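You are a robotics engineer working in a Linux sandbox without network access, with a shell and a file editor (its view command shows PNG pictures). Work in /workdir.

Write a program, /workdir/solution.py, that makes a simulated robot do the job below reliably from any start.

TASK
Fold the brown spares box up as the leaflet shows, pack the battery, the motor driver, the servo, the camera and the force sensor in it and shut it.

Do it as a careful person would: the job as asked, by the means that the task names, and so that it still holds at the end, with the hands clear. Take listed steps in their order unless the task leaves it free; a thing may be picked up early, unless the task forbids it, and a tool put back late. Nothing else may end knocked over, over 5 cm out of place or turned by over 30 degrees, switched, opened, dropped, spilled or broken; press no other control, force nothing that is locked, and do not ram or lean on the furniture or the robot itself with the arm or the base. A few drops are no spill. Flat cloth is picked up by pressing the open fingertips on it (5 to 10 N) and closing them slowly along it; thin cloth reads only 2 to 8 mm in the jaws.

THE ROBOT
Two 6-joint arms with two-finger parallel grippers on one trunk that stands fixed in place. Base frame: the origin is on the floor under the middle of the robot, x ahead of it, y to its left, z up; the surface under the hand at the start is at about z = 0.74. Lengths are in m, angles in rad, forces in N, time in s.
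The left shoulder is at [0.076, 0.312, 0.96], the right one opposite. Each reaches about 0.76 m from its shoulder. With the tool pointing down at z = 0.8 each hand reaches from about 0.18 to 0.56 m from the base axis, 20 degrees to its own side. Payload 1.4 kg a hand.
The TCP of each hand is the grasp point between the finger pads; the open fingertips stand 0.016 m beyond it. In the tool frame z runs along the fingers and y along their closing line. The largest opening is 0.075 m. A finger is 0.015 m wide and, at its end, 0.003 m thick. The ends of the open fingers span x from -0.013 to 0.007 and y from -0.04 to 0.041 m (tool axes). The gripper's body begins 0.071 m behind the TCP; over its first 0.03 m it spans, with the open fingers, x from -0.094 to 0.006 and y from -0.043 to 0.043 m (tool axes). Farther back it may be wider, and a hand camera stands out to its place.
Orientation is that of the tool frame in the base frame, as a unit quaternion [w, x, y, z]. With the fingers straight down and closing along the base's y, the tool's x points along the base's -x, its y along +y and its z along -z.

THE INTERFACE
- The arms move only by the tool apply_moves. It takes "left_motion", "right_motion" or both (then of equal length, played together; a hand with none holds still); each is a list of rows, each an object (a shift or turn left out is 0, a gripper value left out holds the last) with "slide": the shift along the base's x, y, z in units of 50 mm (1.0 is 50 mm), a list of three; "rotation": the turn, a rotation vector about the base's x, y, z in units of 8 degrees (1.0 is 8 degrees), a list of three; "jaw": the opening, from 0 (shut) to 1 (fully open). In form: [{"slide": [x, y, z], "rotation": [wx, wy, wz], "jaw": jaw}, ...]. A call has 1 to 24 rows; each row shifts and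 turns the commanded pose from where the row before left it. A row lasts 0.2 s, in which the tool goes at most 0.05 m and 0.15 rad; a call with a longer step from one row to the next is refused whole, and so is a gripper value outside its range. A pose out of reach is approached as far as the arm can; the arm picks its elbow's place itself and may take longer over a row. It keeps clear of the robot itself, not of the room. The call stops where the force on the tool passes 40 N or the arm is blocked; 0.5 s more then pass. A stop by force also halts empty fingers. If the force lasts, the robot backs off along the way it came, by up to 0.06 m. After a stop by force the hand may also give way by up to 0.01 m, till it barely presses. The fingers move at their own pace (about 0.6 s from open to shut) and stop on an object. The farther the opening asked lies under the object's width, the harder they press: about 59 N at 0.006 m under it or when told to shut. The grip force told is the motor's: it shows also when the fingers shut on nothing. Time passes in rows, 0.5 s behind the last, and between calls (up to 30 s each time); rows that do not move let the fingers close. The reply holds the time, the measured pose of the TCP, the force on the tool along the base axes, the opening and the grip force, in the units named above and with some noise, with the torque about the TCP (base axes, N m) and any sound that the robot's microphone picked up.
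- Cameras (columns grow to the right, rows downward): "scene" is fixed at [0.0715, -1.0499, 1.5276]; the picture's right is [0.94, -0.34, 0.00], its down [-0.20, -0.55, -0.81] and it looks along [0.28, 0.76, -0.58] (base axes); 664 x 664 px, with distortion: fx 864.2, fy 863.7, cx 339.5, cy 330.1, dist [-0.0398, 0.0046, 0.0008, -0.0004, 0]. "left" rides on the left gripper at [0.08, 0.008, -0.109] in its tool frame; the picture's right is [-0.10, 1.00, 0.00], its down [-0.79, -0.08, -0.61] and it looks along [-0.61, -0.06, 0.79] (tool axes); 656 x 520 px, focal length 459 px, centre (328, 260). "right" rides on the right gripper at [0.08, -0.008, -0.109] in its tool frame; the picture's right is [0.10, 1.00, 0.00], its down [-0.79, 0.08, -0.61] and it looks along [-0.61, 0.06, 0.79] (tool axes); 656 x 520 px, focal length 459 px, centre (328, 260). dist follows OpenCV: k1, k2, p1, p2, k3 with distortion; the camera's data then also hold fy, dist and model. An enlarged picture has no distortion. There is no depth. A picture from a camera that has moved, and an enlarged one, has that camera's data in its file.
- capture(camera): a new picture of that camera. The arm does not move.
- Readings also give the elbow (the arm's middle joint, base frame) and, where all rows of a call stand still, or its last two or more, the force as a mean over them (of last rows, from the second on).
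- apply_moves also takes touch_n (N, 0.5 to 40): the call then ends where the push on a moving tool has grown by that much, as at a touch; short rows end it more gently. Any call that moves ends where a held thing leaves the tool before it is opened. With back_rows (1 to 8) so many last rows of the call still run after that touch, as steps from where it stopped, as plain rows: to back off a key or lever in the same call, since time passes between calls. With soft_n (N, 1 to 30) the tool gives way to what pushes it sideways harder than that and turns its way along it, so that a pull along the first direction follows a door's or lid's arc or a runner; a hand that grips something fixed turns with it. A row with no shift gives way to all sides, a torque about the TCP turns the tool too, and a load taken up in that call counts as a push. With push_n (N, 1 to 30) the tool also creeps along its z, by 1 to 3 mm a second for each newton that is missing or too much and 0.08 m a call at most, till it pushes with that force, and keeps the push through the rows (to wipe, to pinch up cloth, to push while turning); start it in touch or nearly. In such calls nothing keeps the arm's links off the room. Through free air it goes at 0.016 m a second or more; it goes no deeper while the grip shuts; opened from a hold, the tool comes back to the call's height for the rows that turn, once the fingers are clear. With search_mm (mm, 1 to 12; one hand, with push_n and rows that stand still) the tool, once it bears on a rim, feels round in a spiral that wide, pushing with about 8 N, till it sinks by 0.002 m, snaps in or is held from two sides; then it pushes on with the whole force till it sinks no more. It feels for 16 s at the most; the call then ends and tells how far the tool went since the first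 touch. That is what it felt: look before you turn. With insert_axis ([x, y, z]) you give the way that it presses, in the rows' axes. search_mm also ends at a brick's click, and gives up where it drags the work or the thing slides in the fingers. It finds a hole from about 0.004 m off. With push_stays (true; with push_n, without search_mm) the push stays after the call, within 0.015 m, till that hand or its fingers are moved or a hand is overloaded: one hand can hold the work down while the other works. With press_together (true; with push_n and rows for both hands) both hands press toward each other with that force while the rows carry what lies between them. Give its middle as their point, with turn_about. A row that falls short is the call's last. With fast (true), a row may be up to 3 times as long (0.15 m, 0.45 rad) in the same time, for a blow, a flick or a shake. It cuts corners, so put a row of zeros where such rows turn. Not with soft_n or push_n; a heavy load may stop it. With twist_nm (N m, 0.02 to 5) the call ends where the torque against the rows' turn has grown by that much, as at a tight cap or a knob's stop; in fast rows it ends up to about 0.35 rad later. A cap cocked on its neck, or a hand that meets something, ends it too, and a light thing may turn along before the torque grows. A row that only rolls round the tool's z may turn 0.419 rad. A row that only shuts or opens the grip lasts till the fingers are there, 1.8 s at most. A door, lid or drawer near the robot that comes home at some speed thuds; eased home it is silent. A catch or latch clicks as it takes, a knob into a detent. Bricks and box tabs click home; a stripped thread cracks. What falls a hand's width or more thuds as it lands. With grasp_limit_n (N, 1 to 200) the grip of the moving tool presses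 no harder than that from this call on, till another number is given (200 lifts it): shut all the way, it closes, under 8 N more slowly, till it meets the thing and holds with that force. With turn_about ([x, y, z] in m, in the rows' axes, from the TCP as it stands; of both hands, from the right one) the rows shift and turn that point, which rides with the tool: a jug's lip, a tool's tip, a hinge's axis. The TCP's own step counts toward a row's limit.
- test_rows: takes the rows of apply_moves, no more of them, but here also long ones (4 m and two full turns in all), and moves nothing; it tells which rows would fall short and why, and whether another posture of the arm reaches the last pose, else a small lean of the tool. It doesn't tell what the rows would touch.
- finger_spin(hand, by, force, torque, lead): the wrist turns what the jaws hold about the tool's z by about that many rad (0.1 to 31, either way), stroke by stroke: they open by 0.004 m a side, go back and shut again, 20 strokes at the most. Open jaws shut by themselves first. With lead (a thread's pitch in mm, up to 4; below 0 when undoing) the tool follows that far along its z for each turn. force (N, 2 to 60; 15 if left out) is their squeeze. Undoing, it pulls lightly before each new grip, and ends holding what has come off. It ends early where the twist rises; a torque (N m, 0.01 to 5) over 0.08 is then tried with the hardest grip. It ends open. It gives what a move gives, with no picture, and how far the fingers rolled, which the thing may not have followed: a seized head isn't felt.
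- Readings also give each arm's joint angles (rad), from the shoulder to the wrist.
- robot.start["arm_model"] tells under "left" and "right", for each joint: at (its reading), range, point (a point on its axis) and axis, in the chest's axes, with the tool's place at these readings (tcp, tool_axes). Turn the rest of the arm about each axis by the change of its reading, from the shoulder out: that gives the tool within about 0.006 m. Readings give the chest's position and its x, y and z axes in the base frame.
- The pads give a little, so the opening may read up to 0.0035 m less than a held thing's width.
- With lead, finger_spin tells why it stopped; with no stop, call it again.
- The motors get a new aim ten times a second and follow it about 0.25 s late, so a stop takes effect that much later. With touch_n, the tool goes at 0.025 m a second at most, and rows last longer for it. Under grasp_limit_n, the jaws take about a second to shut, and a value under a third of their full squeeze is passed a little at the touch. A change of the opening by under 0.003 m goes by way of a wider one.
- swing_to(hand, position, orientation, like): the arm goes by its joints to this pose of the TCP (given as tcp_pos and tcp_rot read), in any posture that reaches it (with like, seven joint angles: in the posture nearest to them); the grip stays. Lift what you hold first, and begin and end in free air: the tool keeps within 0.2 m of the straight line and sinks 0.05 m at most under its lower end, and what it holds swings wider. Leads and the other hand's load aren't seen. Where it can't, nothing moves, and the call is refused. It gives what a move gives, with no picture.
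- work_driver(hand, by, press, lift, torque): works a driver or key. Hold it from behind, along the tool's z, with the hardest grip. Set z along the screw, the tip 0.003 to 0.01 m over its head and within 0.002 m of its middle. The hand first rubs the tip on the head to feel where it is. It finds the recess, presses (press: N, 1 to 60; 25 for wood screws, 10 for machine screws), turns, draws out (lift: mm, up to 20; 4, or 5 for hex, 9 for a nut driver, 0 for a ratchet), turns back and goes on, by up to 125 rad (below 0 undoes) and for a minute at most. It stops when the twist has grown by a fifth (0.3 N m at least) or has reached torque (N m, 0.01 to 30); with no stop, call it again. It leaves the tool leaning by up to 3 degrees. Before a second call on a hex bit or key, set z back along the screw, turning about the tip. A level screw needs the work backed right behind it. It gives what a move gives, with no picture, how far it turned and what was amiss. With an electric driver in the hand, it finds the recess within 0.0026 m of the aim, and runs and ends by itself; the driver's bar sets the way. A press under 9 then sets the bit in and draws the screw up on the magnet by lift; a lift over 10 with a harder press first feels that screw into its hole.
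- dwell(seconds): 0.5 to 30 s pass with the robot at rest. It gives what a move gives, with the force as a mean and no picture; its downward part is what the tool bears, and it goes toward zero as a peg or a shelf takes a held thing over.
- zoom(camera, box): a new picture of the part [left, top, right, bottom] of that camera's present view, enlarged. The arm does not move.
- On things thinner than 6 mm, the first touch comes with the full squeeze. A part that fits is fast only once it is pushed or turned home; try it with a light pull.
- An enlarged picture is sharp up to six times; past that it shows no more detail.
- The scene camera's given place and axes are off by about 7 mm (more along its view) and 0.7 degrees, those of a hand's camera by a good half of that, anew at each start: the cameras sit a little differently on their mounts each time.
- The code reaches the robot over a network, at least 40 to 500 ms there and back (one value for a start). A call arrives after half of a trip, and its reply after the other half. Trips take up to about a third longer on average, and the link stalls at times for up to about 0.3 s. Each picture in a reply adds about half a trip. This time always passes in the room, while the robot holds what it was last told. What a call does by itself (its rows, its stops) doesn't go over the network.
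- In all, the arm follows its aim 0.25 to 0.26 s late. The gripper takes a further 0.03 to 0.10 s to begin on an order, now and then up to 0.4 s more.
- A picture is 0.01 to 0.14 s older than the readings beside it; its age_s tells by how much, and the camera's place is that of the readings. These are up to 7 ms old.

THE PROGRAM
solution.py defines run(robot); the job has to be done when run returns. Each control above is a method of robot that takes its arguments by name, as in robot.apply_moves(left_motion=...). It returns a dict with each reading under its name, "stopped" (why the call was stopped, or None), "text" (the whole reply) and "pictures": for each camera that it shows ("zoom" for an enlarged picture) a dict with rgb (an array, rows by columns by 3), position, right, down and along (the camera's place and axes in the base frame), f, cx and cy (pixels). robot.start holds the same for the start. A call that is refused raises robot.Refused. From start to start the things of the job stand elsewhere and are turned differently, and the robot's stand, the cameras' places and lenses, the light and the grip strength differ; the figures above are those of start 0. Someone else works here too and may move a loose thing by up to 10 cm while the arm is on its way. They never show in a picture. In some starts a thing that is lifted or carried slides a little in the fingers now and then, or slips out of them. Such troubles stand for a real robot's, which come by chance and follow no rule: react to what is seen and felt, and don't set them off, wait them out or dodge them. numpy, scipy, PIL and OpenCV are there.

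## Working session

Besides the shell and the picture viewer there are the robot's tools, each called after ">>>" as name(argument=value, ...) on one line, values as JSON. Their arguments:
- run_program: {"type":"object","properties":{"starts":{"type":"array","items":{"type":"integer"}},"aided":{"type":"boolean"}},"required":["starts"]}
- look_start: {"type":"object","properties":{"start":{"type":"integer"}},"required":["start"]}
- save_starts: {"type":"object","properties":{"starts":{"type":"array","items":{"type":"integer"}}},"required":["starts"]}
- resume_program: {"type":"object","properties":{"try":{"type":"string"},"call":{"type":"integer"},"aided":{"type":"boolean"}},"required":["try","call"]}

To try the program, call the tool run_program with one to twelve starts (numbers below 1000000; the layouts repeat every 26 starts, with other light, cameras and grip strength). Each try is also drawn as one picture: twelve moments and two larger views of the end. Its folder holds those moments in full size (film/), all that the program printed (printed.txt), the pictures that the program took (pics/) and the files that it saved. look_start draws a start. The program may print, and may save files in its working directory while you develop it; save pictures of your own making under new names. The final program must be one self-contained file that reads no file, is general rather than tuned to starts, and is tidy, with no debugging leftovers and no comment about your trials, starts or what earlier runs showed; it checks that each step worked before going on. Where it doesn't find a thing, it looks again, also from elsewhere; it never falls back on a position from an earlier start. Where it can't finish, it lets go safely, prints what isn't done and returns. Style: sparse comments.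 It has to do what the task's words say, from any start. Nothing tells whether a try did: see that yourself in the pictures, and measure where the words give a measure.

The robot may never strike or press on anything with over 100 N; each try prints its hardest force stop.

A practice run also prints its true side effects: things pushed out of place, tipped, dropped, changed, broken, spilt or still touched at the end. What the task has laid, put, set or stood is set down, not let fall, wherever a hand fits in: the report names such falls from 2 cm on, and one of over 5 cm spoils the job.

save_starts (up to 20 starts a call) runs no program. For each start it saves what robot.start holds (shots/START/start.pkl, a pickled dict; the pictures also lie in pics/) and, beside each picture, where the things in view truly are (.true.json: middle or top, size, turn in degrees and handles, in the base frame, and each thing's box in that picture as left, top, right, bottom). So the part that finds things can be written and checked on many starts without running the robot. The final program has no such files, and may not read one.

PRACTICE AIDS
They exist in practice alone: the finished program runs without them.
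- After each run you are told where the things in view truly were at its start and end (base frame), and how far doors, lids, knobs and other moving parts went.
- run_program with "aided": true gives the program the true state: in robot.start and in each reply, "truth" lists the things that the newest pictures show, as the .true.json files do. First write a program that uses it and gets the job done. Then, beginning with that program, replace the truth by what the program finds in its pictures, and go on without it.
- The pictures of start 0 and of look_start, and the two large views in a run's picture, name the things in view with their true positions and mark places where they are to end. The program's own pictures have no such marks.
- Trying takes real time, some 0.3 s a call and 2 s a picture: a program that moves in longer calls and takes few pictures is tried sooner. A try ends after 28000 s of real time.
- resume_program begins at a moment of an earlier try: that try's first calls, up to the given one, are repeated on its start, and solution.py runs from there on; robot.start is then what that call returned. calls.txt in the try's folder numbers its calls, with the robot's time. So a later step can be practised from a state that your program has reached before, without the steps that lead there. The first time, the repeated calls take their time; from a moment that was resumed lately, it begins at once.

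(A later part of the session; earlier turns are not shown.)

```bash
cd /workdir && cat src/e_bench.py
```

```text
# The bench: what is where, how to get about without touching it, and how to look at it.

BODY = np.array([(-1, -0.4, 0.8), (0.168, 0.4, 0.87)])


def off_block(balls, block):
    outside = np.maximum(block[0] - balls[:, :3], balls[:, :3] - block[1])
    return (np.linalg.norm(np.maximum(outside, 0), axis=1) + np.minimum(outside.max(1), 0) - balls[:, 3]).min()


def as_balls(points, radius):
    return np.insert(np.reshape(points, (-1, 3)), 3, radius, axis=1)


def tilted(pose, toward, deg):
    """The pose with the hand leaning about the tip toward a heading."""
    return frame((rz(toward) @ ry(deg) @ rz(-toward) @ pose)[:3, :3], pose[:3, 3])


def height(pose):
    return (pose[2, 3] - TABLE) * 1000


class Sighting:
    """What a fitted view tells about its arm's errors."""

    def __init__(self, view, box):
        self.arm, self.tcp, self.opening, self.covariance = view.arm, view.tcp, view.opening, view.covariance
        self.centre, self.focal, self.in_box = view.centre, view.focal, inv(box.pose) @ view.pose
        self.tips = [view.fingertip(guess) if view.opening > 45 else None for guess in self.arm.tip_pixels(view, self.arm.errors)]


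class Bench:
    def __init__(self, robot):
        self.rig = Rig(robot)
        self.left, self.right = self.arms = self.rig.arms
        self.box, self.lost, self.parts, self.blocks, self.groups = None, False, {}, [], []

    def clearance(self, arm, pose, opening=None, cloud=None, other=True):
        balls = arm.balls(pose, opening)
        believed = arm.balls(arm.believed(pose), opening)
        gaps = [off_block(believed, BODY), *(off_block(balls, block) for block in self.blocks)]
        gaps += [apart(balls, part.balls()) for part in self.parts.values() if part.loose]
        if cloud is not None:
            gaps += [apart(balls, as_balls(cloud, 0.003))]
        if other:
            mate = self.rig.other(arm)
            gaps += [apart(believed, mate.balls(mate.believed(mate.goal))) - 0.02]
        return min(gaps)

    def possible(self, arm, pose, opening, other=True, cloud=None):
        other = other and self.rig.other(arm).push.any()
        return arm.slack(pose) > 1.5 and self.clearance(arm, pose, opening, cloud, other) > 0.003

    def within_reach(self, arm, pose):
        shoulder = atand(0.3 * arm.side - pose[1, 3], 0.06 - pose[0, 3])
        leans = [tilted(pose, shoulder, lean) for lean in (0, 8, 16, -8, 24, -16, 32, 40, 50, 60, 75)]
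        return max(leans, key=lambda leaning: min(arm.slack(leaning), 2))

    def route(self, arm, goal):
        """The lowest way to the goal that keeps clear, and by how much it fails to."""
        cloud = self.box.cloud() if self.box else None
        wanted = min(0.014, *(self.clearance(arm, pose, cloud=cloud) - 0.002 for pose in (arm.goal, goal)))
        routes = []
        for floor, outward in [(floor, outward) for outward in (0, 0.06) for floor in (0, 50, 80, 110, 150, 200, 250)]:
            ends = [arm.posture(self.within_reach(arm, mm(z=max(0, floor - height(pose))) @ shift(outward) @ pose))
                    for pose in (arm.goal, goal)]
            steps = 2 + int(np.abs(ends[1] - ends[0]).max() / 6)
            way = [arm.placed(q) for q in np.linspace(*ends, steps)] + [goal]
            checked = way + [blend(arm.goal, way[0], 0.5), blend(way[-2], goal, 0.5)]
            routes.append((max(0, wanted - min(self.clearance(arm, pose, cloud=cloud) for pose in checked)), way))
            if not routes[-1][0]:
                break
        return min(routes, key=lambda route: route[0])

    def travel(self, arm, goal):
        lack, way = self.route(arm, goal)
        mate = self.rig.other(arm)
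        if not mate.push.any() and min(apart(arm.balls(pose), mate.balls(mate.goal)) for pose in way) < 0.04:
            self.park(mate).go()
            lack, way = self.route(arm, goal)
        if lack > 0.012:
            raise Failed(f"no clear way for the {arm.name} hand")
        return arm.to(*way, speed=0.23)

    def park(self, arm):
        return arm.to(*self.route(arm, on_table(0.3, 0.37 * arm.side) @ mm(z=200) @ DOWN)[1], speed=0.23)

    def scene(self):
        return View(self.rig.robot.capture(camera="scene")["pictures"]["scene"])

    def look(self, arm, spread=0.012, swing=4):
        """Ends the queued motion, takes a picture and updates the box and the hand's place from it."""
        self.rig.play()
        arm.resync()
        view = arm.view()
        self.lost = not self.box.track(view, spread, swing)
        if not self.lost:
            arm.trust(view)
        return view

    def confirm(self, arm):
        """Looks just before a touch and gives the step up if the box is not where it was planned for."""
        before = self.box.pose
        self.look(arm)
        moved = gap(before, self.box.pose)
        if self.lost or np.linalg.norm(moved[:3]) > 0.018 or abs(moved[5]) > 0.1:
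            self.lost = True
            raise Stopped("the box has moved")

    def vantage(self, arm, point, above, tried, across):
        """Cost and pose of the handiest new place from which the hand's camera shows the point, not looking across."""
        shoulder, now = atand(0.3 * arm.side - point[1], 0.06 - point[0]), arm.posture(arm.goal)
        poses = [(lean, tilted(shift(*point), shoulder, lean) @ rz(yaw) @ mm(-0.9 * above, 0, above) @ DOWN)
                 for yaw in range(0, 360, 20) for lean in (0, 12, 24, 36)]
        costs = [lean + np.abs(arm.posture(pose) - now).max() / 3 + 60 * abs(pose[:3, 0] @ across)
                 + sum(80 * max(0, pose[:3, 0] @ old[:3, 0]) ** 3 for old in tried) for lean, pose in poses]
        cloud = self.box.cloud()
        for i in np.argsort(costs):
            if height(poses[i][1]) > 45 and self.possible(arm, poses[i][1], 75, cloud=cloud + (0, 0, 0.012)):
                return costs[i], poses[i][1]
        return np.inf, None

    def face(self, point, above, tried, arms=None, across=(0, 0, 0)):
        """Brings a free hand's camera to bear on the point, from another side than those tried."""
        offers = [(*self.vantage(arm, point, above, tried, across), arm) for arm in arms or self.arms]
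        _, pose, arm = min(offers, key=lambda offer: offer[0] + 100 * offer[2].push.any())
        if pose is None:
            raise Failed("no camera can be brought there")
        tried.append(pose)
        self.let_go(arm)
        return self.travel(arm, pose).jaw(75, 1)

    def let_go(self, arm):
        if arm.push.any():
            arm.to(mm(z=40) @ arm.goal).go()

    def measured(self, name="base"):
        """The angle of a crease, after as many looks as it takes to see it."""
        box, tried = self.box, []
        while self.lost or name in box.unseen:
            if len(tried) == 6:
                raise Failed(f"the box's {name} is not to be seen")
            if len(tried) >= 2 and name in box.unseen:
                box.doubt[name] = 30
            if self.lost:
                self.look(self.face(box.middle("base"), 130, tried), *((0.11, 30) if len(tried) > 1 else (0.03, 8)))
            else:
                self.look(self.face(box.middle(name), 75, tried, across=box.hinge(name)[:3, 0] * ("ear" not in name)))
        return box.angle[name]

    def back_off(self):
        for arm in self.arms:
            if height(arm.goal) < 75:
                arm.jaw(arm.width + 12, 1).to(self.within_reach(arm, mm(z=80 - height(arm.goal)) @ arm.goal), speed=0.1)
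        self.rig.play(grasp_limit_n=200)
        for arm in self.arms:
            arm.resync()
        self.lost = True

    def survey(self):
        start = self.rig.robot.start["pictures"]
        views = [View(start["scene"])]
        for x, y, yaw in ((0.27, 0.3, 0), (0.37, 0.3, -65)):
            for arm in self.arms:
                arm.jaw(75).to(on_table(x, y * arm.side, yaw * arm.side) @ mm(z=215) @ DOWN, speed=0.23)
            self.rig.play()
            views += [arm.view() for arm in self.arms]
        score, pose = find_blank(views)
        if score < 0.5:
            raise Failed("the blank is not to be seen")
        self.box = Box(pose)
        x, y, _ = apply(pose, (0, 0.07, 0))
        for ahead, z, yaw, lean, opening in ((-0.06, 90, 0, -10, 75), (0, 120, 75, 12, 52), (0, 110, -75, -5, 75)):
            for arm in self.arms:
                place = on_table(np.clip(x, 0.39, 0.45) + ahead, np.clip(y, -0.05, 0.08) + 0.15 * arm.side - 0.03 * sind(yaw))
                arm.jaw(opening).to(self.within_reach(arm, place @ mm(z=z) @ rx(lean) @ rz(yaw) @ DOWN), speed=0.23)
            self.rig.play()
            views += [arm.view() for arm in self.arms]
        self.calibrate(views[1:])
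        return views

    def calibrate(self, views):
        for spread, swing, camera, reaches in ((0.06, 12, (0.015, 4), (25, 25, 15, 10, 6, 4, 3, 3)),
                                               (0.02, 3, (0.015, 4), (15, 10, 6, 4, 3, 3))):
            pose, good = self.box.pose, []
            for view in views:
                self.box.pose = pose
                view.arm.aim(view)
                self.box.fit(view, spread, swing, camera, reaches)
                due, found = self.box.fit(view, 1e-4, 0.01, camera, (3,))
                if found.sum() > max(60, 0.8 * due.sum()):
                    good.append(Sighting(view, self.box))
            if min(sum(view.arm is arm for view in good) for arm in self.arms) < 1:
                raise Failed("the blank's edges are not to be seen")
            self.groups = [(pose, good)]
            self.box.pose, = self.rig.calibrate(self.groups)
        for view in views:
            view.arm.aim(view)
```

```bash
cd /workdir && cat src/b_view.py src/c_box.py
```

```text
# Pictures

FINGER = np.array([(7, 0, 1), (7, 3, 1), (-6, 0, 1), (-6, 3, 1), (7, 22, -55), (7, 22, -95), (7, 0, -95), (-62, 0, -95)])


def sample(image, uv):
    flat = (np.reshape(uv, (len(uv), -1, 2)) - 0.5).astype(np.float32)
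    return cv2.remap(image, flat, None, cv2.INTER_LINEAR).reshape(np.shape(uv)[:-1] + image.shape[2:])


def blur(image, sigma):
    return cv2.GaussianBlur(image.astype(np.float32), (0, 0), sigma)


def grow(mask, radius):
    disc = cv2.getStructuringElement(cv2.MORPH_ELLIPSE, (2 * abs(radius) + 1,) * 2)
    return (cv2.dilate if radius > 0 else cv2.erode)(mask.astype(np.uint8), disc) > 0


class View:
    """A white-balanced picture with its camera's pose and the part of it that the fingers leave free."""

    def __init__(self, picture):
        rgb = np.ascontiguousarray(picture["rgb"], np.uint8)
        self.focal = np.array([picture["f"], picture.get("fy", picture["f"])], float)
        self.centre = np.array([picture["cx"], picture["cy"]], float)
        if picture.get("dist") is not None:
            lens = np.r_[np.c_[np.diag(self.focal), self.centre], [[0, 0, 1]]]
            rgb = cv2.undistort(rgb, lens, np.array(picture["dist"], float))
        u, _, v = np.linalg.svd(np.c_[picture["right"], picture["down"], picture["along"]])
        self.pose = frame(u @ v, picture["position"])
        rgb = blur(rgb, 0.8) + 1
        level = rgb.mean(2)
        grey = (np.ptp(rgb, axis=2) < 0.2 * level) & (level > 70) & (level < 245)
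        cast = np.median(rgb[grey] / level[grey, None], axis=0) if grey.sum() > 2000 else 1
        self.rgb = (rgb / cast).astype(np.float32)
        red, green, blue = np.moveaxis(self.rgb, 2, 0)
        self.level = self.rgb.mean(2)
        self.warmth = red - blue
        self.hue = (green - blue) / np.maximum(self.warmth, 1)
        self.tint = self.warmth / self.level
        self.brown = (self.tint > 0.25) & (self.tint < 0.95) & (self.hue > 0.35) & (self.hue < 0.76) & (self.warmth > 14)
        self.free = np.zeros(level.shape, bool)
        self.free[3:-3, 3:-3] = True

    def project(self, points):
        p = apply(inv(self.pose), points)
        return self.centre + self.focal * p[..., :2] / np.maximum(p[..., 2:], 0.005)

    def on_plane(self, uv, z):
        rays = np.insert((uv - self.centre) / self.focal, 2, 1, axis=-1) @ self.pose[:3, :3].T
        return self.pose[:3, 3] + rays * (z - self.pose[2, 3]) / np.minimum(rays[..., 2:], -0.05)

    def shows(self, uv):
        return sample(self.free.astype(np.float32), uv) > 0.99

    def outline(self, points, hull=True):
        corners = np.clip((self.project(points) - 0.5) * 8, -1e6, 1e6).astype(np.int32)
        return cv2.fillPoly(np.zeros(self.free.shape, np.uint8), [cv2.convexHull(corners) if hull else corners], 1, shift=3) > 0

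    def hide_hand(self, tip, opening):
        for side in (1, -1):
            finger = (FINGER + (0, opening / 2, 0)) * (1, side, 1) / 1000
            self.free &= ~grow(self.outline(apply(tip, finger)), 5)
        body = np.array(list(itertools.product((-95, 12), (-90, 90), (-80, -120)))) / 1000
        self.free &= ~self.outline(apply(tip, body))

    def hide(self, balls):
        covered = np.zeros(self.free.shape, np.uint8)
        for ball, depth in zip(balls, apply(inv(self.pose), balls[:, :3])[:, 2]):
            pixel = self.project(ball[:3])
            if depth > 0.03 and np.abs(pixel).max() < 3000:
                cv2.circle(covered, tuple(map(int, pixel)), int(self.focal[0] * (1.2 * ball[3] + 0.003) / depth), 1, -1)
        self.free &= covered == 0

    def fingertip(self, guess):
        """Pixel of the fingertip near the guess, or None where its ground is not plain and light."""
        left, top = int(guess[0]) - 45, int(guess[1]) - 45
        red = cv2.resize(self.rgb[top:top + 100, left:left + 90, 0], None, fx=4, fy=4, interpolation=cv2.INTER_CUBIC)
        dark, light = np.percentile(red[-40:], 10), np.percentile(red[:160], 30)
        _, parts = cv2.connectedComponents((red < (dark + light) / 2).astype(np.uint8))
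        if light < 1.6 * dark or not parts[-1].any():
            return None
        finger = parts == np.argmax(np.bincount(parts[-1])[1:]) + 1
        widths = finger.sum(1) / 4
        row = np.argmax(widths >= 2.5)
        if not 4 < row < 315 or not 23 < widths[row + 80] < 33 or not 8 < widths[row + 24] < 16:
            return None
        return np.array([left + (np.nonzero(finger[row:row + 8])[1].mean() + 0.5) / 4, top + row / 4])


# The blank, in mm from the middle of its base, y toward the lid.

class Panel:
    def __init__(self, name, parent, hinge, facing, outline):
        self.name, self.parent = name, parent
        self.hinge = mm(*hinge) @ rz(facing)
        self.outline = np.array(outline, float)
        if cv2.contourArea(self.outline.astype(np.float32), oriented=True) < 0:
            self.outline = self.outline[::-1]
        self.width = ((self.outline - hinge) @ self.hinge[:2, 0]).max()


def symmetric(*half):
    return list(half) + [(-x, y) for x, y in half[::-1]]


def cut_blank():
    panels = [
        Panel("base", None, (0, 0), 0, symmetric((91.5, -86.5), (91.5, 86.5))),
        Panel("front wall", "base", (0, -86.5), -90, symmetric((93, -134.5), (93, -92), (91.5, -86.5))),
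        Panel("wall top", "front wall", (0, -134.5), -90, symmetric((89, -141.4), (89, -134.5))),
        Panel("inner wall", "wall top", (0, -141.4), -90,
              symmetric((33, -187.5), (35, -190.5), (67, -190.5), (68.5, -187.5), (86.3, -187.5), (89, -141.4))),
        Panel("back wall", "base", (0, 86.5), 90, symmetric((91.5, 86.5), (91.5, 134.5))),
        Panel("lid", "back wall", (0, 134.5), 90, symmetric((87.3, 134.5), (87.3, 297.7))),
        Panel("flap", "lid", (0, 297.7), 90, symmetric((82, 297.7), (70.5, 337.5))),
    ]
    for side, s in (("right", 1), ("left", -1)):
        for name, parent, (x, y), facing, outline in (
            ("side", "base", (91.5, 0), 90 - 90 * s, [(91.5, -83.3), (139.5, -83.3), (139.5, 83.3), (91.5, 83.3)]),
            ("front ear", f"{side} side", (116, -83.3), -90,
             [(95, -83.3), (95, -143.3), (128, -143.3), (137.6, -123.7), (137.6, -83.3)]),
            ("back ear", f"{side} side", (116, 83.3), 90,
             [(95, 83.3), (137.6, 83.3), (137.6, 119), (128, 138.5), (95, 138.5)]),
            ("wing", "lid", (87.3, 230), 90 - 90 * s,
             [(87.3, 141), (95, 142.3), (102, 147.5), (110, 157), (118, 168), (127, 185), (127, 275.5), (87.3, 291)]),
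        ):
            panels.append(Panel(f"{side} {name}", parent, (s * x, y), facing, np.array(outline) * (s, 1)))
    return {panel.name: panel for panel in panels}


PANELS = cut_blank()
NAMES = list(PANELS)
SLOTS = [np.array([(x, -82.6), (x, -77.6), (x + 37, -77.6), (x + 37, -82.6)]) for x in (-69, 32)]
SHEET_CORNER, SHEET_SCALE = np.array([-150, -200]), 4


def draw_sheet():
    sheet = np.full((550 * SHEET_SCALE, 300 * SHEET_SCALE), 255, np.uint8)
    for number, outline in [*enumerate(panel.outline for panel in PANELS.values()), *((255, slot) for slot in SLOTS)]:
        corners = np.round(((outline - SHEET_CORNER) * SHEET_SCALE - 0.5) * 8).astype(np.int32)
        cv2.fillPoly(sheet, [corners], number, shift=3)
    return sheet


SHEET = draw_sheet()


def panel_at(flat):
    cell = np.clip((flat[..., :2] * 1000 - SHEET_CORNER) * SHEET_SCALE, 0, np.array(SHEET.shape[::-1]) - 1).astype(int)
    return SHEET[cell[..., 1], cell[..., 0]]


def trace_rims():
    rows = []
    for number, outline in [*enumerate(panel.outline for panel in PANELS.values()), *((0, slot) for slot in SLOTS)]:
        for a, b in zip(outline, np.roll(outline, -1, axis=0)):
            count = int(np.linalg.norm(b - a) / 4.5)
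            dx, dy = unit(b - a)
            rows += [(number, *(a + (b - a) * (i + 0.5) / count) / 1000, 0, dy, -dx, 0) for i in range(count)]
    rows = np.array(rows)
    return rows[:, 0].astype(int), rows[:, 1:4], rows[:, 4:]


def chain(name):
    return chain(PANELS[name].parent) + [name] if PANELS[name].parent else []


RIM_PANEL, RIM, RIM_OUT = trace_rims()
RIM_NEXT = panel_at(RIM + 0.0008 * RIM_OUT)
RIM_CUT = RIM_NEXT == 255
OUTLINE, ON_CARD, SCORED, FAINT = range(4)
CARRIES = np.array([[hinge in chain(name) for hinge in NAMES] for name in NAMES])
GRID = np.array([(x, y, 0) for x in range(-135, 136, 10) for y in range(-185, 336, 10)]) / 1000
GRID = GRID[panel_at(GRID) < 255]


class Box:
    """Pose and crease angles of the blank, kept up to date by fitting its edges to pictures."""

    def __init__(self, pose):
        self.pose = pose
        self.angle = dict.fromkeys(NAMES, 0.0)
        self.doubt = dict.fromkeys(NAMES, 0.1)
        self.unseen = set()

    def expect(self, name, angle, doubt):
        self.angle[name], self.doubt[name] = angle, doubt
        self.unseen.add(name)

    def middle(self, name):
        return apply(self.frame(name), np.r_[PANELS[name].outline.mean(0) / 1000, 0])

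    def frames(self, changed=()):
        angle = {**self.angle, **dict(changed)}
        frames = {None: self.pose @ shift(z=CARD / 2)}
        for name, panel in PANELS.items():
            frames[name] = frames[panel.parent] @ panel.hinge @ ry(-angle[name]) @ inv(panel.hinge)
        return np.array([frames[name] for name in NAMES])

    def frame(self, name, changed=()):
        return self.frames(changed)[NAMES.index(name)]

    def hinge(self, name):
        """Frame on a crease: x toward the unfolded panel, z to the side that it folds to."""
        return self.frame(PANELS[name].parent) @ PANELS[name].hinge

    def cloud(self, changed=(), without=()):
        flat, owner = np.r_[GRID, RIM[::2]], np.r_[panel_at(GRID), RIM_PANEL[::2]]
        T = self.frames(changed)[owner]
        points = np.einsum("nij,nj->ni", T[:, :3, :3], flat) + T[:, :3, 3]
        return points[~np.isin(owner, [NAMES.index(name) for name in without])]

    def edges(self, view, changed=(), among=None):
        """Edge points that the view should show: panel, point, pixel, normal, width in pixels, kind."""
        frames, eye = self.frames(changed), view.pose[:3, 3]
        index = np.arange(len(RIM)) if among is None else np.flatnonzero(among[RIM_PANEL])
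        owner, T, cut = RIM_PANEL[index], frames[RIM_PANEL[index]], RIM_CUT[index]
        middle = np.einsum("nij,nj->ni", T[:, :3, :3], RIM[index]) + T[:, :3, 3]
        out, face = np.einsum("nij,nj->ni", T[:, :3, :3], RIM_OUT[index]), T[:, :3, 2]
        sight = unit(eye - middle)
        along, facing = np.cross(face, out), dot(face, sight)
        across = unit(np.cross(along, sight))
        across *= np.sign(dot(across, out))[:, None]
        other = np.where(cut, owner, RIM_NEXT[index])
        next_face = frames[other, :3, 2]
        scored = (other > owner) & (facing > 0.3) & (dot(next_face, sight) > 0.1)
        corner = (face + next_face) / np.maximum(1 + dot(face, next_face), 0.5)[:, None]
        lift = CARD / 2 * np.where((cut | scored)[:, None], corner * np.sign(facing)[:, None], across)
        point = middle + lift
        uv = view.project(point)
        normal = unit((view.project(point + 0.001 * along) - uv)[:, ::-1] * (1, -1))
        normal *= np.sign(dot(normal, view.project(point + 0.001 * across) - uv))[:, None]
        far = np.where(cut[:, None], middle - lift, point + 0.004 * out * scored[:, None])
        band = np.maximum(dot(view.project(far) - uv, normal), 0)
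        beyond = middle + across * (np.abs(dot(lift, across)) + 0.001)[:, None]
        hidden, backed = np.zeros((2, len(index)), bool)
        for number, panel in enumerate(frames):
            source, targets = apply(inv(panel), eye), apply(inv(panel), [point, beyond])
            reach = source[2] / (source[2] - targets[..., 2:] + 1e-12)
            hit = (panel_at(source + reach * (targets - source)) == number) & (owner != number) & (reach[..., 0] > 0)
            hidden |= hit[0] & (reach[0, :, 0] < 1)
            backed |= hit[1]
        kind = np.select([scored, ~backed, band > 1], [SCORED, OUTLINE, ON_CARD], FAINT)
        keep = ~hidden & (cut | (kind != FAINT)) & ((np.abs(facing) > 0.04) | (band > 3))
        if among is not None:
            keep &= scored | among[other]
        keep &= view.shows(uv) & view.shows(uv + normal * (band[:, None] + 3))
        return [values[keep] for values in (np.minimum(owner, other), point, uv, normal, band, kind)]

    @staticmethod
    def contrast(view, uv, normal, band, kind, reach):
        """How much each place along each normal looks like a scored line, or like an edge with its fluted cut face."""
        steps = np.arange(-reach, reach + 1)[None, :, None, None]
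        beside = np.linspace(-7.5, 7.5, 6)[None, None, :, None] * (normal[:, ::-1] * (1, -1))[:, None, None]

        def read(image, *offsets):
            places = (uv[:, None, None] + (steps + np.reshape(offset, (-1, 1, 1, 1))) * normal[:, None, None] for offset in offsets)
            return np.array([sample(image, place + beside) for place in places])

        inside, face, end, outside = read(view.warmth, -1.5, 1.5, band - 1.5, band + 1.5).mean(3)
        drop = 0.6 * (inside - face) + np.where(kind == ON_CARD, -0.5, 0.4)[:, None] * (end - outside)
        lines = read(view.level, -3, 0.3 * band, 0.7 * band, band + 3)
        flutes = np.tensordot((-0.5, 0.5, 0.5, -0.5), lines.std(3) / (lines.mean(3) + 20), 1)
        wide = np.clip(band[:, None] / 3 - 1, 0, 1)
        edge = np.minimum(drop / (np.maximum(inside, 0) + 15) + wide * flutes, 1.03 - wide + 3 * flutes)
        shades = lines.mean(3)
        step = np.abs(shades[0] - shades[3]) - 0.5 * np.abs(shades[0] + shades[3] - shades[1] - shades[2])
        edge = np.maximum(edge, np.minimum(1.5 * step / (shades[0] + 20), 0.25) * ((kind != OUTLINE) & (band < 3))[:, None])
        left, middle, right = read(view.level, -band, 0, band).mean(3)
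        valley = np.minimum((left + right) / 2 - middle, 2 * (np.minimum(left, right) - middle)) / (middle + 1)
        shown = view.shows(uv[:, None] + steps[..., 0] * normal[:, None])
        return shown * np.where((kind == SCORED)[:, None], 2.8 * valley * (inside > 14) * (valley < 0.2), edge)

    def sure(self):
        return CARRIES @ np.array([self.doubt[name] > 2.5 for name in NAMES]) == 0

    def search_pose(self, view, spread, swing):
        opened = {name: min(angle, 60) for name, angle in self.angle.items() if self.doubt[name] > 2.5}
        _, point, _, normal, _, kind = self.edges(view, opened, self.sure())
        if len(kind) < 10:
            return
        card = blur(view.brown & view.free, 4) / (blur(view.free, 4) + 1e-3)
        slope = -10 * np.dstack(np.gradient(card)[::-1]) * view.free[..., None]
        dark = cv2.morphologyEx(blur(np.log(view.level), 2.5), cv2.MORPH_BLACKHAT, np.ones((21, 21), np.uint8))
        features = np.dstack([slope, np.clip(dark / 0.06 - 0.4, 0, 0.8) * (card > 0.6) * view.free]).astype(np.float32)
        due = np.c_[normal * (kind == OUTLINE)[:, None], np.choose(kind, (0.5, 1, 1, 0.5))]
        steps = np.arange(-int(spread / 0.003), int(spread / 0.003) + 1) * 0.003
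        moves = np.array([(x, y, 0) for x in steps for y in steps])
        best, few = (0, self.pose), slice(None, None, 1 + len(kind) // 150)
        for yaw in np.arange(-int(swing / 1.5), int(swing / 1.5) + 1) * 1.5:
            turned = apply(self.pose @ rz(yaw) @ inv(self.pose), point[few])
            score = dot(sample(features, view.project(turned + moves[:, None])), due[few]).sum(1)
            score *= 1 - 0.1 * dot(moves, moves) / spread ** 2 - 0.1 * (yaw / swing) ** 2
            if score.max() > best[0]:
                best = (score.max(), shift(*moves[score.argmax()]) @ self.pose @ rz(yaw))
        self.pose = best[1]

    def search_angle(self, view, name, taken):
        """Tries all angles of a doubtful crease on the edges not taken yet and returns whether one stands out."""
        expected, number = self.angle[name], NAMES.index(name)
        tried = np.arange(-40 if "ear" in name else -6, 135, 2.0)
        if name == "wall top" or self.doubt[name] < 5:
            tried = expected + np.arange(-3, 3.1, 0.25) * self.doubt[name]
        scores = -0.3 * np.log1p(((tried - expected) / self.doubt[name]) ** 2 / 2)
        for i, angle in enumerate(tried):
            owner, _, uv, normal, band, kind = self.edges(view, {name: angle}, CARRIES[:, number])
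            if len(owner):
                seen = np.clip(self.contrast(view, uv, normal, band, kind, 3).max(1), 0, 0.3) - 0.13
                seen = np.where(sample(taken, uv) > 0.5, np.minimum(seen, 0.03), seen)
                scores[i] += np.where((owner == number) & (kind != FAINT), seen, np.maximum(seen, 0))[kind != SCORED].sum()
        self.angle[name] = tried[np.argmax(scores)]
        return scores.max() > scores[np.abs(tried - self.angle[name]) > 15].max(initial=-9) + 0.6

    def fit(self, view, spread=0.02, swing=6, camera=(0.002, 0.4), reaches=(12, 8, 5, 4, 3, 3)):
        """Fits box and camera to the view. Returns, for each panel, how many edge points were due and found."""
        if spread > 0.004:
            self.search_pose(view, spread, swing)
        doubts = np.array([self.doubt[name] for name in NAMES])
        sigma = np.r_[[camera[0]] * 3, np.radians([camera[1]] * 3), spread, spread, np.radians(np.r_[swing, doubts])]
        moved, view.ambiguous = np.zeros(len(sigma)), []
        if doubts.max() > 2.5:
            self.refine(view, sigma, moved, reaches[:3], self.sure())
            taken = np.zeros(view.free.shape, np.float32)
            for _, _, uv, normal, _, kind in zip(*self.edges(view, among=self.sure())):
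                ends = [tuple(map(int, uv + side * normal[::-1] * (1, -1))) for side in (-7, 7)]
                cv2.line(taken, *ends, int(kind == OUTLINE), 7)
            view.ambiguous = [name for name in NAMES if self.doubt[name] > 2.5 and not self.search_angle(view, name, taken)]
        due, found, view.covariance = self.refine(view, sigma, moved, reaches)
        for name, doubt in zip(NAMES, np.degrees(np.sqrt(np.diag(view.covariance)[9:]))):
            self.doubt[name] = min(self.doubt[name], max(doubt, 1.0))
        return due, found

    def silhouette(self, view):
        shape = np.zeros(view.free.shape, bool)
        for panel, T in zip(PANELS.values(), self.frames()):
            for z in (-CARD / 2, CARD / 2):
                shape |= view.outline(apply(T, np.insert(panel.outline / 1000, 2, z, axis=1)), hull=False)
        return shape

    def track(self, view, spread, swing):
        """Fits to the view, searching more widely if need be. Returns whether the fit is to be believed."""
        before, tries, suspects = (self.pose, view.pose, dict(self.angle), dict(self.doubt)), [], []
        _, patches = cv2.connectedComponents(grow(view.brown, -2).astype(np.uint8))
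        for reach, turning, doubting in ((spread, swing, False), (max(spread, 0.05), max(swing, 12), False), (0.03, 8, True)):
            self.pose, view.pose, self.angle = before[0], before[1], dict(before[2])
            self.doubt = {name: 10 if doubting and name in suspects else doubt for name, doubt in before[3].items()}
            due, found = self.fit(view, reach, turning)
            shape, bare = self.silhouette(view), (np.abs(view.tint) < 0.12) & (view.level > 100)
            wrong = grow(view.free & np.where(shape, bare, (patches > 0) & np.isin(patches, patches[shape])), -3).sum() / 4000
            score = found.sum() / (due.sum() + 5) - min(wrong, 0.25)
            seen = found @ CARRIES >= np.maximum(6, 0.5 * due @ CARRIES)
            tries.append((score - 0.01 * len(tries), seen, view.ambiguous, self.pose, view.pose, self.angle, self.doubt))
            amiss = ((found < 0.5 * due - 5) | (score < 0.7)) & [before[3][name] > 0.5 for name in NAMES]
            suspects += itertools.compress(NAMES, amiss)
            if score > 0.85 and not amiss.any():
                break
        score, seen, ambiguous, *state = max(tries, key=lambda entry: entry[0])
        view.score = score, len(tries)
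        self.pose, view.pose, self.angle, self.doubt = state if score > 0.52 else before
        for name, shown in zip(NAMES, seen & (score > 0.52)):
            if not shown:
                self.angle[name] = before[2][name]
            if shown and self.doubt[name] < 5 and not set(chain(name)[-1 - ("ear" in name):]) & set(ambiguous):
                self.unseen.discard(name)
            else:
                self.doubt[name] = before[3][name]
        return score > 0.52

    def refine(self, view, sigma, moved, reaches, among=None):
        due, found, weight = np.zeros(len(NAMES)), np.zeros(len(NAMES)), np.diag(sigma ** -2.0)
        for reach in reaches:
            owner, point, uv, normal, band, kind = self.edges(view, among=among)
            if len(owner) < 8:
                break
            contrast = self.contrast(view, uv, normal, band, kind, reach + 1)
            steps = np.arange(-reach, reach + 1)
            peak = np.argmax(contrast[:, 1:-1] * (1 - 0.4 * (steps / reach) ** 2), axis=1)
            before, top, after = (contrast[np.arange(len(peak)), peak + i] for i in range(3))
            miss = steps[peak] + np.clip((after - before) / (2 * np.maximum(2 * top - before - after, 1e-3)), -1, 1)
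            trust = np.where(kind >= SCORED, 0.25, 0.5) * np.clip(top / 0.15 - 0.7, 0, 1) / (1 + (miss / (0.45 * reach)) ** 2) ** 2
            pull = np.stack([dot(view.project(point + 1e-4 * axis) - uv, normal) for axis in np.eye(3)], axis=1) / 1e-4
            hinges = self.frames() @ np.array([panel.hinge for panel in PANELS.values()])
            folds = -dot(np.cross(point[:, None] - hinges[:, :3, 3], pull[:, None]), hinges[:, :3, 1]) * CARRIES[owner]
            J = np.c_[-pull, -np.cross(point - view.pose[:3, 3], pull),
                      pull[:, :2], np.cross(point - self.pose[:3, 3], pull)[:, 2], folds]
            weight = J.T @ (trust[:, None] * J) + np.diag(sigma ** -2.0)
            step = np.linalg.solve(weight, J.T @ (trust * miss) - moved / sigma ** 2)
            moved += step
            view.pose = nudged(view.pose, step[:6])
            self.pose = shift(*step[6:8]) @ self.pose @ rz(np.degrees(step[8]))
            for name, change in zip(NAMES, np.degrees(step[9:])):
                self.angle[name] += change
            met = (top > 0.13) & (np.abs(miss) < 2 + (kind == SCORED))
            due, found = (np.bincount(owner[counted], minlength=len(NAMES)) for counted in (met | (kind != FAINT), met))
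        return due, found, np.linalg.inv(weight)


def find_blank(views):
    """Rough pose of the flat blank from the brown in the views, and how well it fits."""
    cell, half = 0.005, 75
    ground = np.stack(np.meshgrid(np.arange(-0.2, 1.15, cell), np.arange(-0.8, 0.8, cell), [TABLE + CARD]), axis=-1)[:, :, 0]
    votes = np.zeros(ground.shape[:2], np.float32)
    for view in views:
        bare = ~view.brown & (view.level > 90)
        votes += sample((view.free * (view.brown - 0.6 * bare)).astype(np.float32), view.project(ground))
    votes = np.clip(votes, -0.8, 1)
    steps = np.arange(-half, half + 1) * cell
    patch = np.stack(np.meshgrid(steps, steps, [0]), axis=-1)[:, :, 0]
    best = (-1, None)
    for yaw in range(-180, 180, 3):
        shape = (panel_at(apply(rz(-yaw), patch)) < 255).astype(np.float32)
        _, score, _, (column, row) = cv2.minMaxLoc(cv2.matchTemplate(votes, shape / shape.sum(), cv2.TM_CCORR))
        if score > best[0]:
            best = (score, on_table(*ground[row + half, column + half, :2], yaw))
    return best
```

```bash
cd /workdir && ./lg 049 80; echo ------; ./lg 047 70
```

```text
#136 t240 l 0,60,3 d 0,-1,-1 F 3,-0,8 w74.5 | box 401,9,5
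#137 t241 l -21,47,3 d 9,0,-0 F 3,3,9 w74.4 | box 388,-3,4
#138 t242 l -16,57,3 d 13,-0,-1 F 6,1,13 w74.6 | box 385,-6,3
#139 t243 l -18,60,3 d 15,-2,-1 F 7,2,13 w74.7 | box 382,-7,3
#140 t245 l 0,60,93 d 3,1,-0 F -0,-0,-2 w74.6 | box 382,-7,3
  #141 fit 251/253 box 385,-1,5.3 cam 0,-0,-2,3,3,-0
solo left side left 0 2.0 36.0
#142 t250 l -74,0,69 d 1,0,-0 F 1,-1,-0 w74.6 | box 382,-7,3
  #143 fit 213/234 box 389,-1,4.6 cam -0,-0,-1,9,-7,-0
#144 t253 l -70,0,7 d -1,2,-2 F -1,-4,18 w74.7 | box 382,-7,3
#145 t254 l -70,0,7 d -1,3,-3 F -2,0,22 w74.4 | box 382,-7,3
   !! 146 ['stopped in row 9 (left hand): the force on the tool passed its limit at 40 N (the readings are from after the stop); the commanded pose is now the measured one']
#146 t256 l -50,-6,18 d 0,0,0 F 3,-4,4 w44.3 | box 388,-11,4 rs=86 ls=130
#147 t259 l -50,-6,80 d 1,4,-7 F 4,-5,-1 w56.2 | box 404,-8,6 ls=79
#148 t262 l 29,113,131 d 0,2,-5 F 4,-3,1 w74.8 | box 404,-8,6
  #149 fit 350/399 box 411,1,7.6 cam -0,-0,-1,4,-1,-0 ls=77~1(79) lfe=-3~1 lbe=-2~1(-2)
#150 t264 r -159,-353,200 d 1,-0,0 F 2,-0,1 w74.9 | box 404,-8,6
#151 t269 l 0,60,43 d 0,2,-2 F -3,2,1 w74.8 | box 404,-8,6
  #152 fit 152/155 box 408,-1,7.9 cam 0,-0,-1,2,-1,0 lfe=-2~8
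#153 t271 l 0,60,3 d 0,3,-2 F 1,1,10 w74.7 | box 404,-8,6
#154 t272 l -21,64,3 d 13,-2,-2 F 5,-0,16 w74.7 | box 402,-9,5
#155 t273 l -24,67,3 d 20,-4,-2 F 5,-1,16 w74.8 | box 401,-9,5
#156 t274 l -28,67,3 d 25,-4,-2 F 7,-3,15 w75.2 | box 399,-8,5
#157 t277 l -0,60,93 d 2,4,-5 F 3,-2,-1 w75.3 | box 398,-8,5
  #158 fit 231/233 box 401,-1,6.9 cam 0,-0,-2,3,2,-0 lfe=-2~8(-2)
solo left side left 0 4.0 36.0
#159 t281 l -74,0,69 d 1,3,-2 F 1,-1,-1 w75.3 | box 398,-8,5
  #160 fit 200/242 box 404,-2,6.2 cam -0,-0,-1,9,-6,-0 lfe=-2~1(-2)
  #160 fit 203/242 box 404,-2,6.3 cam -0,-0,-1,9,-6,0 lfe=-2~1(-2)
  #160 fit 204/242 box 404,-2,6.3 cam -0,-0,-1,9,-6,0 lfe=-2~1(-2)
#161 t286 l -70,-0,7 d 0,4,-2 F -4,1,22 w74.7 | box 398,-8,5
#162 t288 l -50,-0,16 d 2,2,-2 F -3,2,17 w43.1 | box 398,-8,5 ls=133
#163 t289 l -50,-0,16 d 3,4,-4 F -2,0,28 w43.1 | box 398,-8,5
   !! 164 ['stopped in row 8 (left hand): the held thing left the tool; the commanded pose is now the measured one']
#164 t291 l -62,5,19 d 0,0,0 F 4,-3,2 w24.8 | box 398,-7,5 ls=132 lfe=-6
#165 t298 l -62,5,80 d 11,0,-11 F 2,-0,-1 w37.3 | box 425,-2,8 ls=82
#166 t302 l 69,94,131 d -1,-0,1 F 3,-3,0 w74.8 | box 425,-2,8
  #167 fit 385/406 box 433,7,9.5 cam -0,-0,-1,3,-1,-0 ls=80~1(82) lfe=-6~1 lbe=-5~1(-6)
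#168 t304 r -193,-350,200 d -0,-0,0 F 3,-1,1 w74.9 | box 425,-2,8 lbe=-6
#169 t309 l 0,60,43 d 0,0,3 F 0,-0,1 w74.8 | box 425,-2,8
  #170 fit 178/180 box 429,6,9.7 cam 0,0,-1,2,-0,0
#171 t312 l 0,60,3 d -0,1,-1 F -1,1,6 w74.7 | box 425,-2,8
#172 t313 l -42,62,3 d 12,-5,-0 F 6,-1,9 w74.7 | box 401,-9,5
#173 t314 l -23,69,3 d 16,-6,-1 F 5,-2,12 w74.6 | box 394,-9,4
#174 t315 l -21,69,3 d 17,-6,-1 F 4,-4,12 w74.6 | box 391,-7,4
#175 t318 l 0,60,93 d 2,-0,1 F 3,-2,-1 w74.9 | box 390,-7,4
  #176 fit 251/255 box 392,-2,6.0 cam 0,0,-2,3,2,-0
solo left side left 0 4.0 36.0
#177 t322 l -71,-0,69 d 0,1,0 F 2,-3,-1 w74.9 | box 390,-7,4
  #178 fit 210/248 box 396,-1,5.6 cam -0,-0,-1,9,-4,-0
  #178 fit 210/248 box 396,-1,5.6 cam -0,-0,-1,9,-4,0
  #178 fit 211/248 box 396,-1,5.6 cam -0,-0,-1,9,-4,0
#179 t326 l -67,0,7 d -2,1,-1 F -2,1,18 w74.7 | box 390,-7,4
#180 t328 l -49,-0,17 d -0,0,-1 F -6,3,14 w45.8 | box 389,-7,4 ls=130
#181 t330 l -49,-0,17 d 1,2,-3 F -5,-0,26 w45.4 | box 389,-7,4 ls=131
#182 t331 l -49,-0,17 d 1,2,-4 F -1,-3,31 w45.1 | box 389,-7,4
   !! 183 ['stopped in row 8 (left hand): the held thing left the tool; the commanded pose is now the measured one']
#183 t333 l -58,2,21 d 0,0,0 F -3,2,4 w26.0 | box 391,-6,4 lfe=-9
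#184 t335 l -58,2,80 d 12,1,-13 F 5,-4,-1 w38.0 | box 414,-2,6 ls=83
#185 t338 l 68,95,131 d -2,-2,-0 F -1,1,-1 w75.0 | box 414,-2,6
  #186 fit 385/409 box 421,6,8.4 cam -0,-0,-2,2,-0,0 ls=81~1(83) lfe=-10~1 lbe=-9~1(-9)
Traceback (most recent call last):
  File "solution.py", line 1414, in run
    try: _run(R)
         ~~~~^^^
  File "solution.py", line 1339, in run
    b.fold_tray()
    ~~~~~~~~~~~^^
  File "solution.py", line 1316, in fold_tray
    self.stand_up(name, 84.5, 156)
    ~~~~~~~~~~~~~^^^^^^^^^^^^^^^^^
  File "solution.py", line 1311, in stand_up
    self.insist(f"the {name} would not stay up", lambda: self.measured(name) > least,
    ~~~~~~~~~~~^^^^^^^^^^^^^^^^^^^^^^^^^^^^^^^^^^^^^^^^^^^^^^^^^^^^^^^^^^^^^^^^^^^^^^
  File "solution.py", line 1291, in insist
    raise Failed(complaint)
<run_path>.Failed: the left side would not stay up

------
#71 t125 | box 340,36,1 rs=79 rfe=-1 rbe=-1 ls=21
  #72 fit 208/214 box 345,42,3.0 cam -0,-0,-2,7,-1,0 rs=78~1(79) rfe=-1~1(-1) rbe=-8~8(-1)
solo right side left 0 0.0 36.0
#73 t127 l 73,-0,69 d -3,1,-1 F 5,-2,-1 w75.1 | box 340,36,1
  #74 fit 188/191 box 344,41,2.7 cam 0,-0,-2,7,2,0 rbe=-8~8(-1)
#75 t130 l 69,0,7 d -4,1,-4 F 1,-0,16 w74.6 | box 340,36,1
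#76 t131 l 69,0,7 d -6,1,-5 F 3,-3,22 w74.5 | box 340,36,1
#77 t134 l 50,-0,16 d -6,4,-5 F 0,-2,25 w44.4 | box 340,36,1 rs=133
#78 t135 l 50,-0,16 d -7,6,-8 F 1,-1,26 w44.5 | box 340,36,1
#79 t136 l 50,-0,16 d -9,6,-10 F 2,0,29 w43.8 | box 340,36,1
#80 t137 l 48,0,15 d -9,6,-10 F 3,-3,28 w39.1 | box 340,36,1 rs=139 rfe=-7 rbe=-7
#81 t138 l 46,-0,14 d -7,6,-10 F 2,-4,26 w34.3 | box 340,36,1 rs=144 rfe=-20 rbe=-20
#82 t139 l 44,0,12 d -5,4,-8 F 4,-3,24 w31.1 | box 340,36,1 rs=146 rfe=-25 rbe=-25
#82 t139 | box 340,36,1
#83 t140 l 44,0,12 d -6,5,-11 F 3,0,31 w30.8 | box 340,36,1 rfe=-27 rbe=-27
held box 340,36,1 -59.977379721626804 36.0
#85 t146 l 92,-0,84 d -2,-2,1 F -3,2,-0 w75.0 | box 340,36,1 rs=86 rfe=-10 rbe=-10
  #86 fit 219/224 box 345,43,2.8 cam -0,-0,-1,6,-3,0 rs=86~1(86) rfe=-10~1(-10) rbe=-8~8(-10)
solo right side left 0 0.0 36.0
#87 t149 l 71,-0,69 d -3,-1,0 F 4,-4,-1 w75.0 | box 340,36,1
  #88 fit 208/215 box 343,42,2.7 cam 0,-0,-2,9,2,0 rbe=-8~8(-10)
#89 t152 l 67,-0,7 d -5,0,-4 F 1,-2,16 w74.8 | box 340,36,1
#90 t153 l 67,-0,7 d -6,1,-4 F 1,-0,20 w74.2 | box 340,36,1
#91 t156 l 48,-0,17 d -6,4,-5 F -2,-2,23 w45.3 | box 340,36,1 rs=134
#92 t157 l 48,-0,17 d -8,5,-8 F 1,-3,26 w44.8 | box 340,36,1
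#93 t158 l 48,-0,17 d -10,6,-11 F 1,-2,32 w44.8 | box 340,37,1
#94 t159 l 47,-0,15 d -10,6,-10 F 2,-3,33 w40.2 | box 340,37,1 rs=140 rfe=-16 rbe=-16
#95 t161 l 45,0,14 d -8,6,-10 F 3,-3,28 w36.0 | box 340,37,1 rs=145 rfe=-23 rbe=-23
#96 t161 l 43,0,12 d -7,5,-10 F 4,-5,27 w30.5 | box 340,37,1 rs=150 rfe=-38 rbe=-38
#96 t161 | box 340,37,1
held box 340,37,1 rs=148 rfe=-34 rbe=-34 -61.66488747198734 36.0
#98 t168 l 92,-0,84 d -1,-1,1 F -5,5,-0 w74.9 | box 340,37,1 rs=87 rfe=-15 rbe=-15
  #99 fit 217/220 box 345,43,2.9 cam -0,-0,-1,7,-3,0 rs=87~1(87) rfe=-14~1(-15) rbe=-8~8(-15)
```

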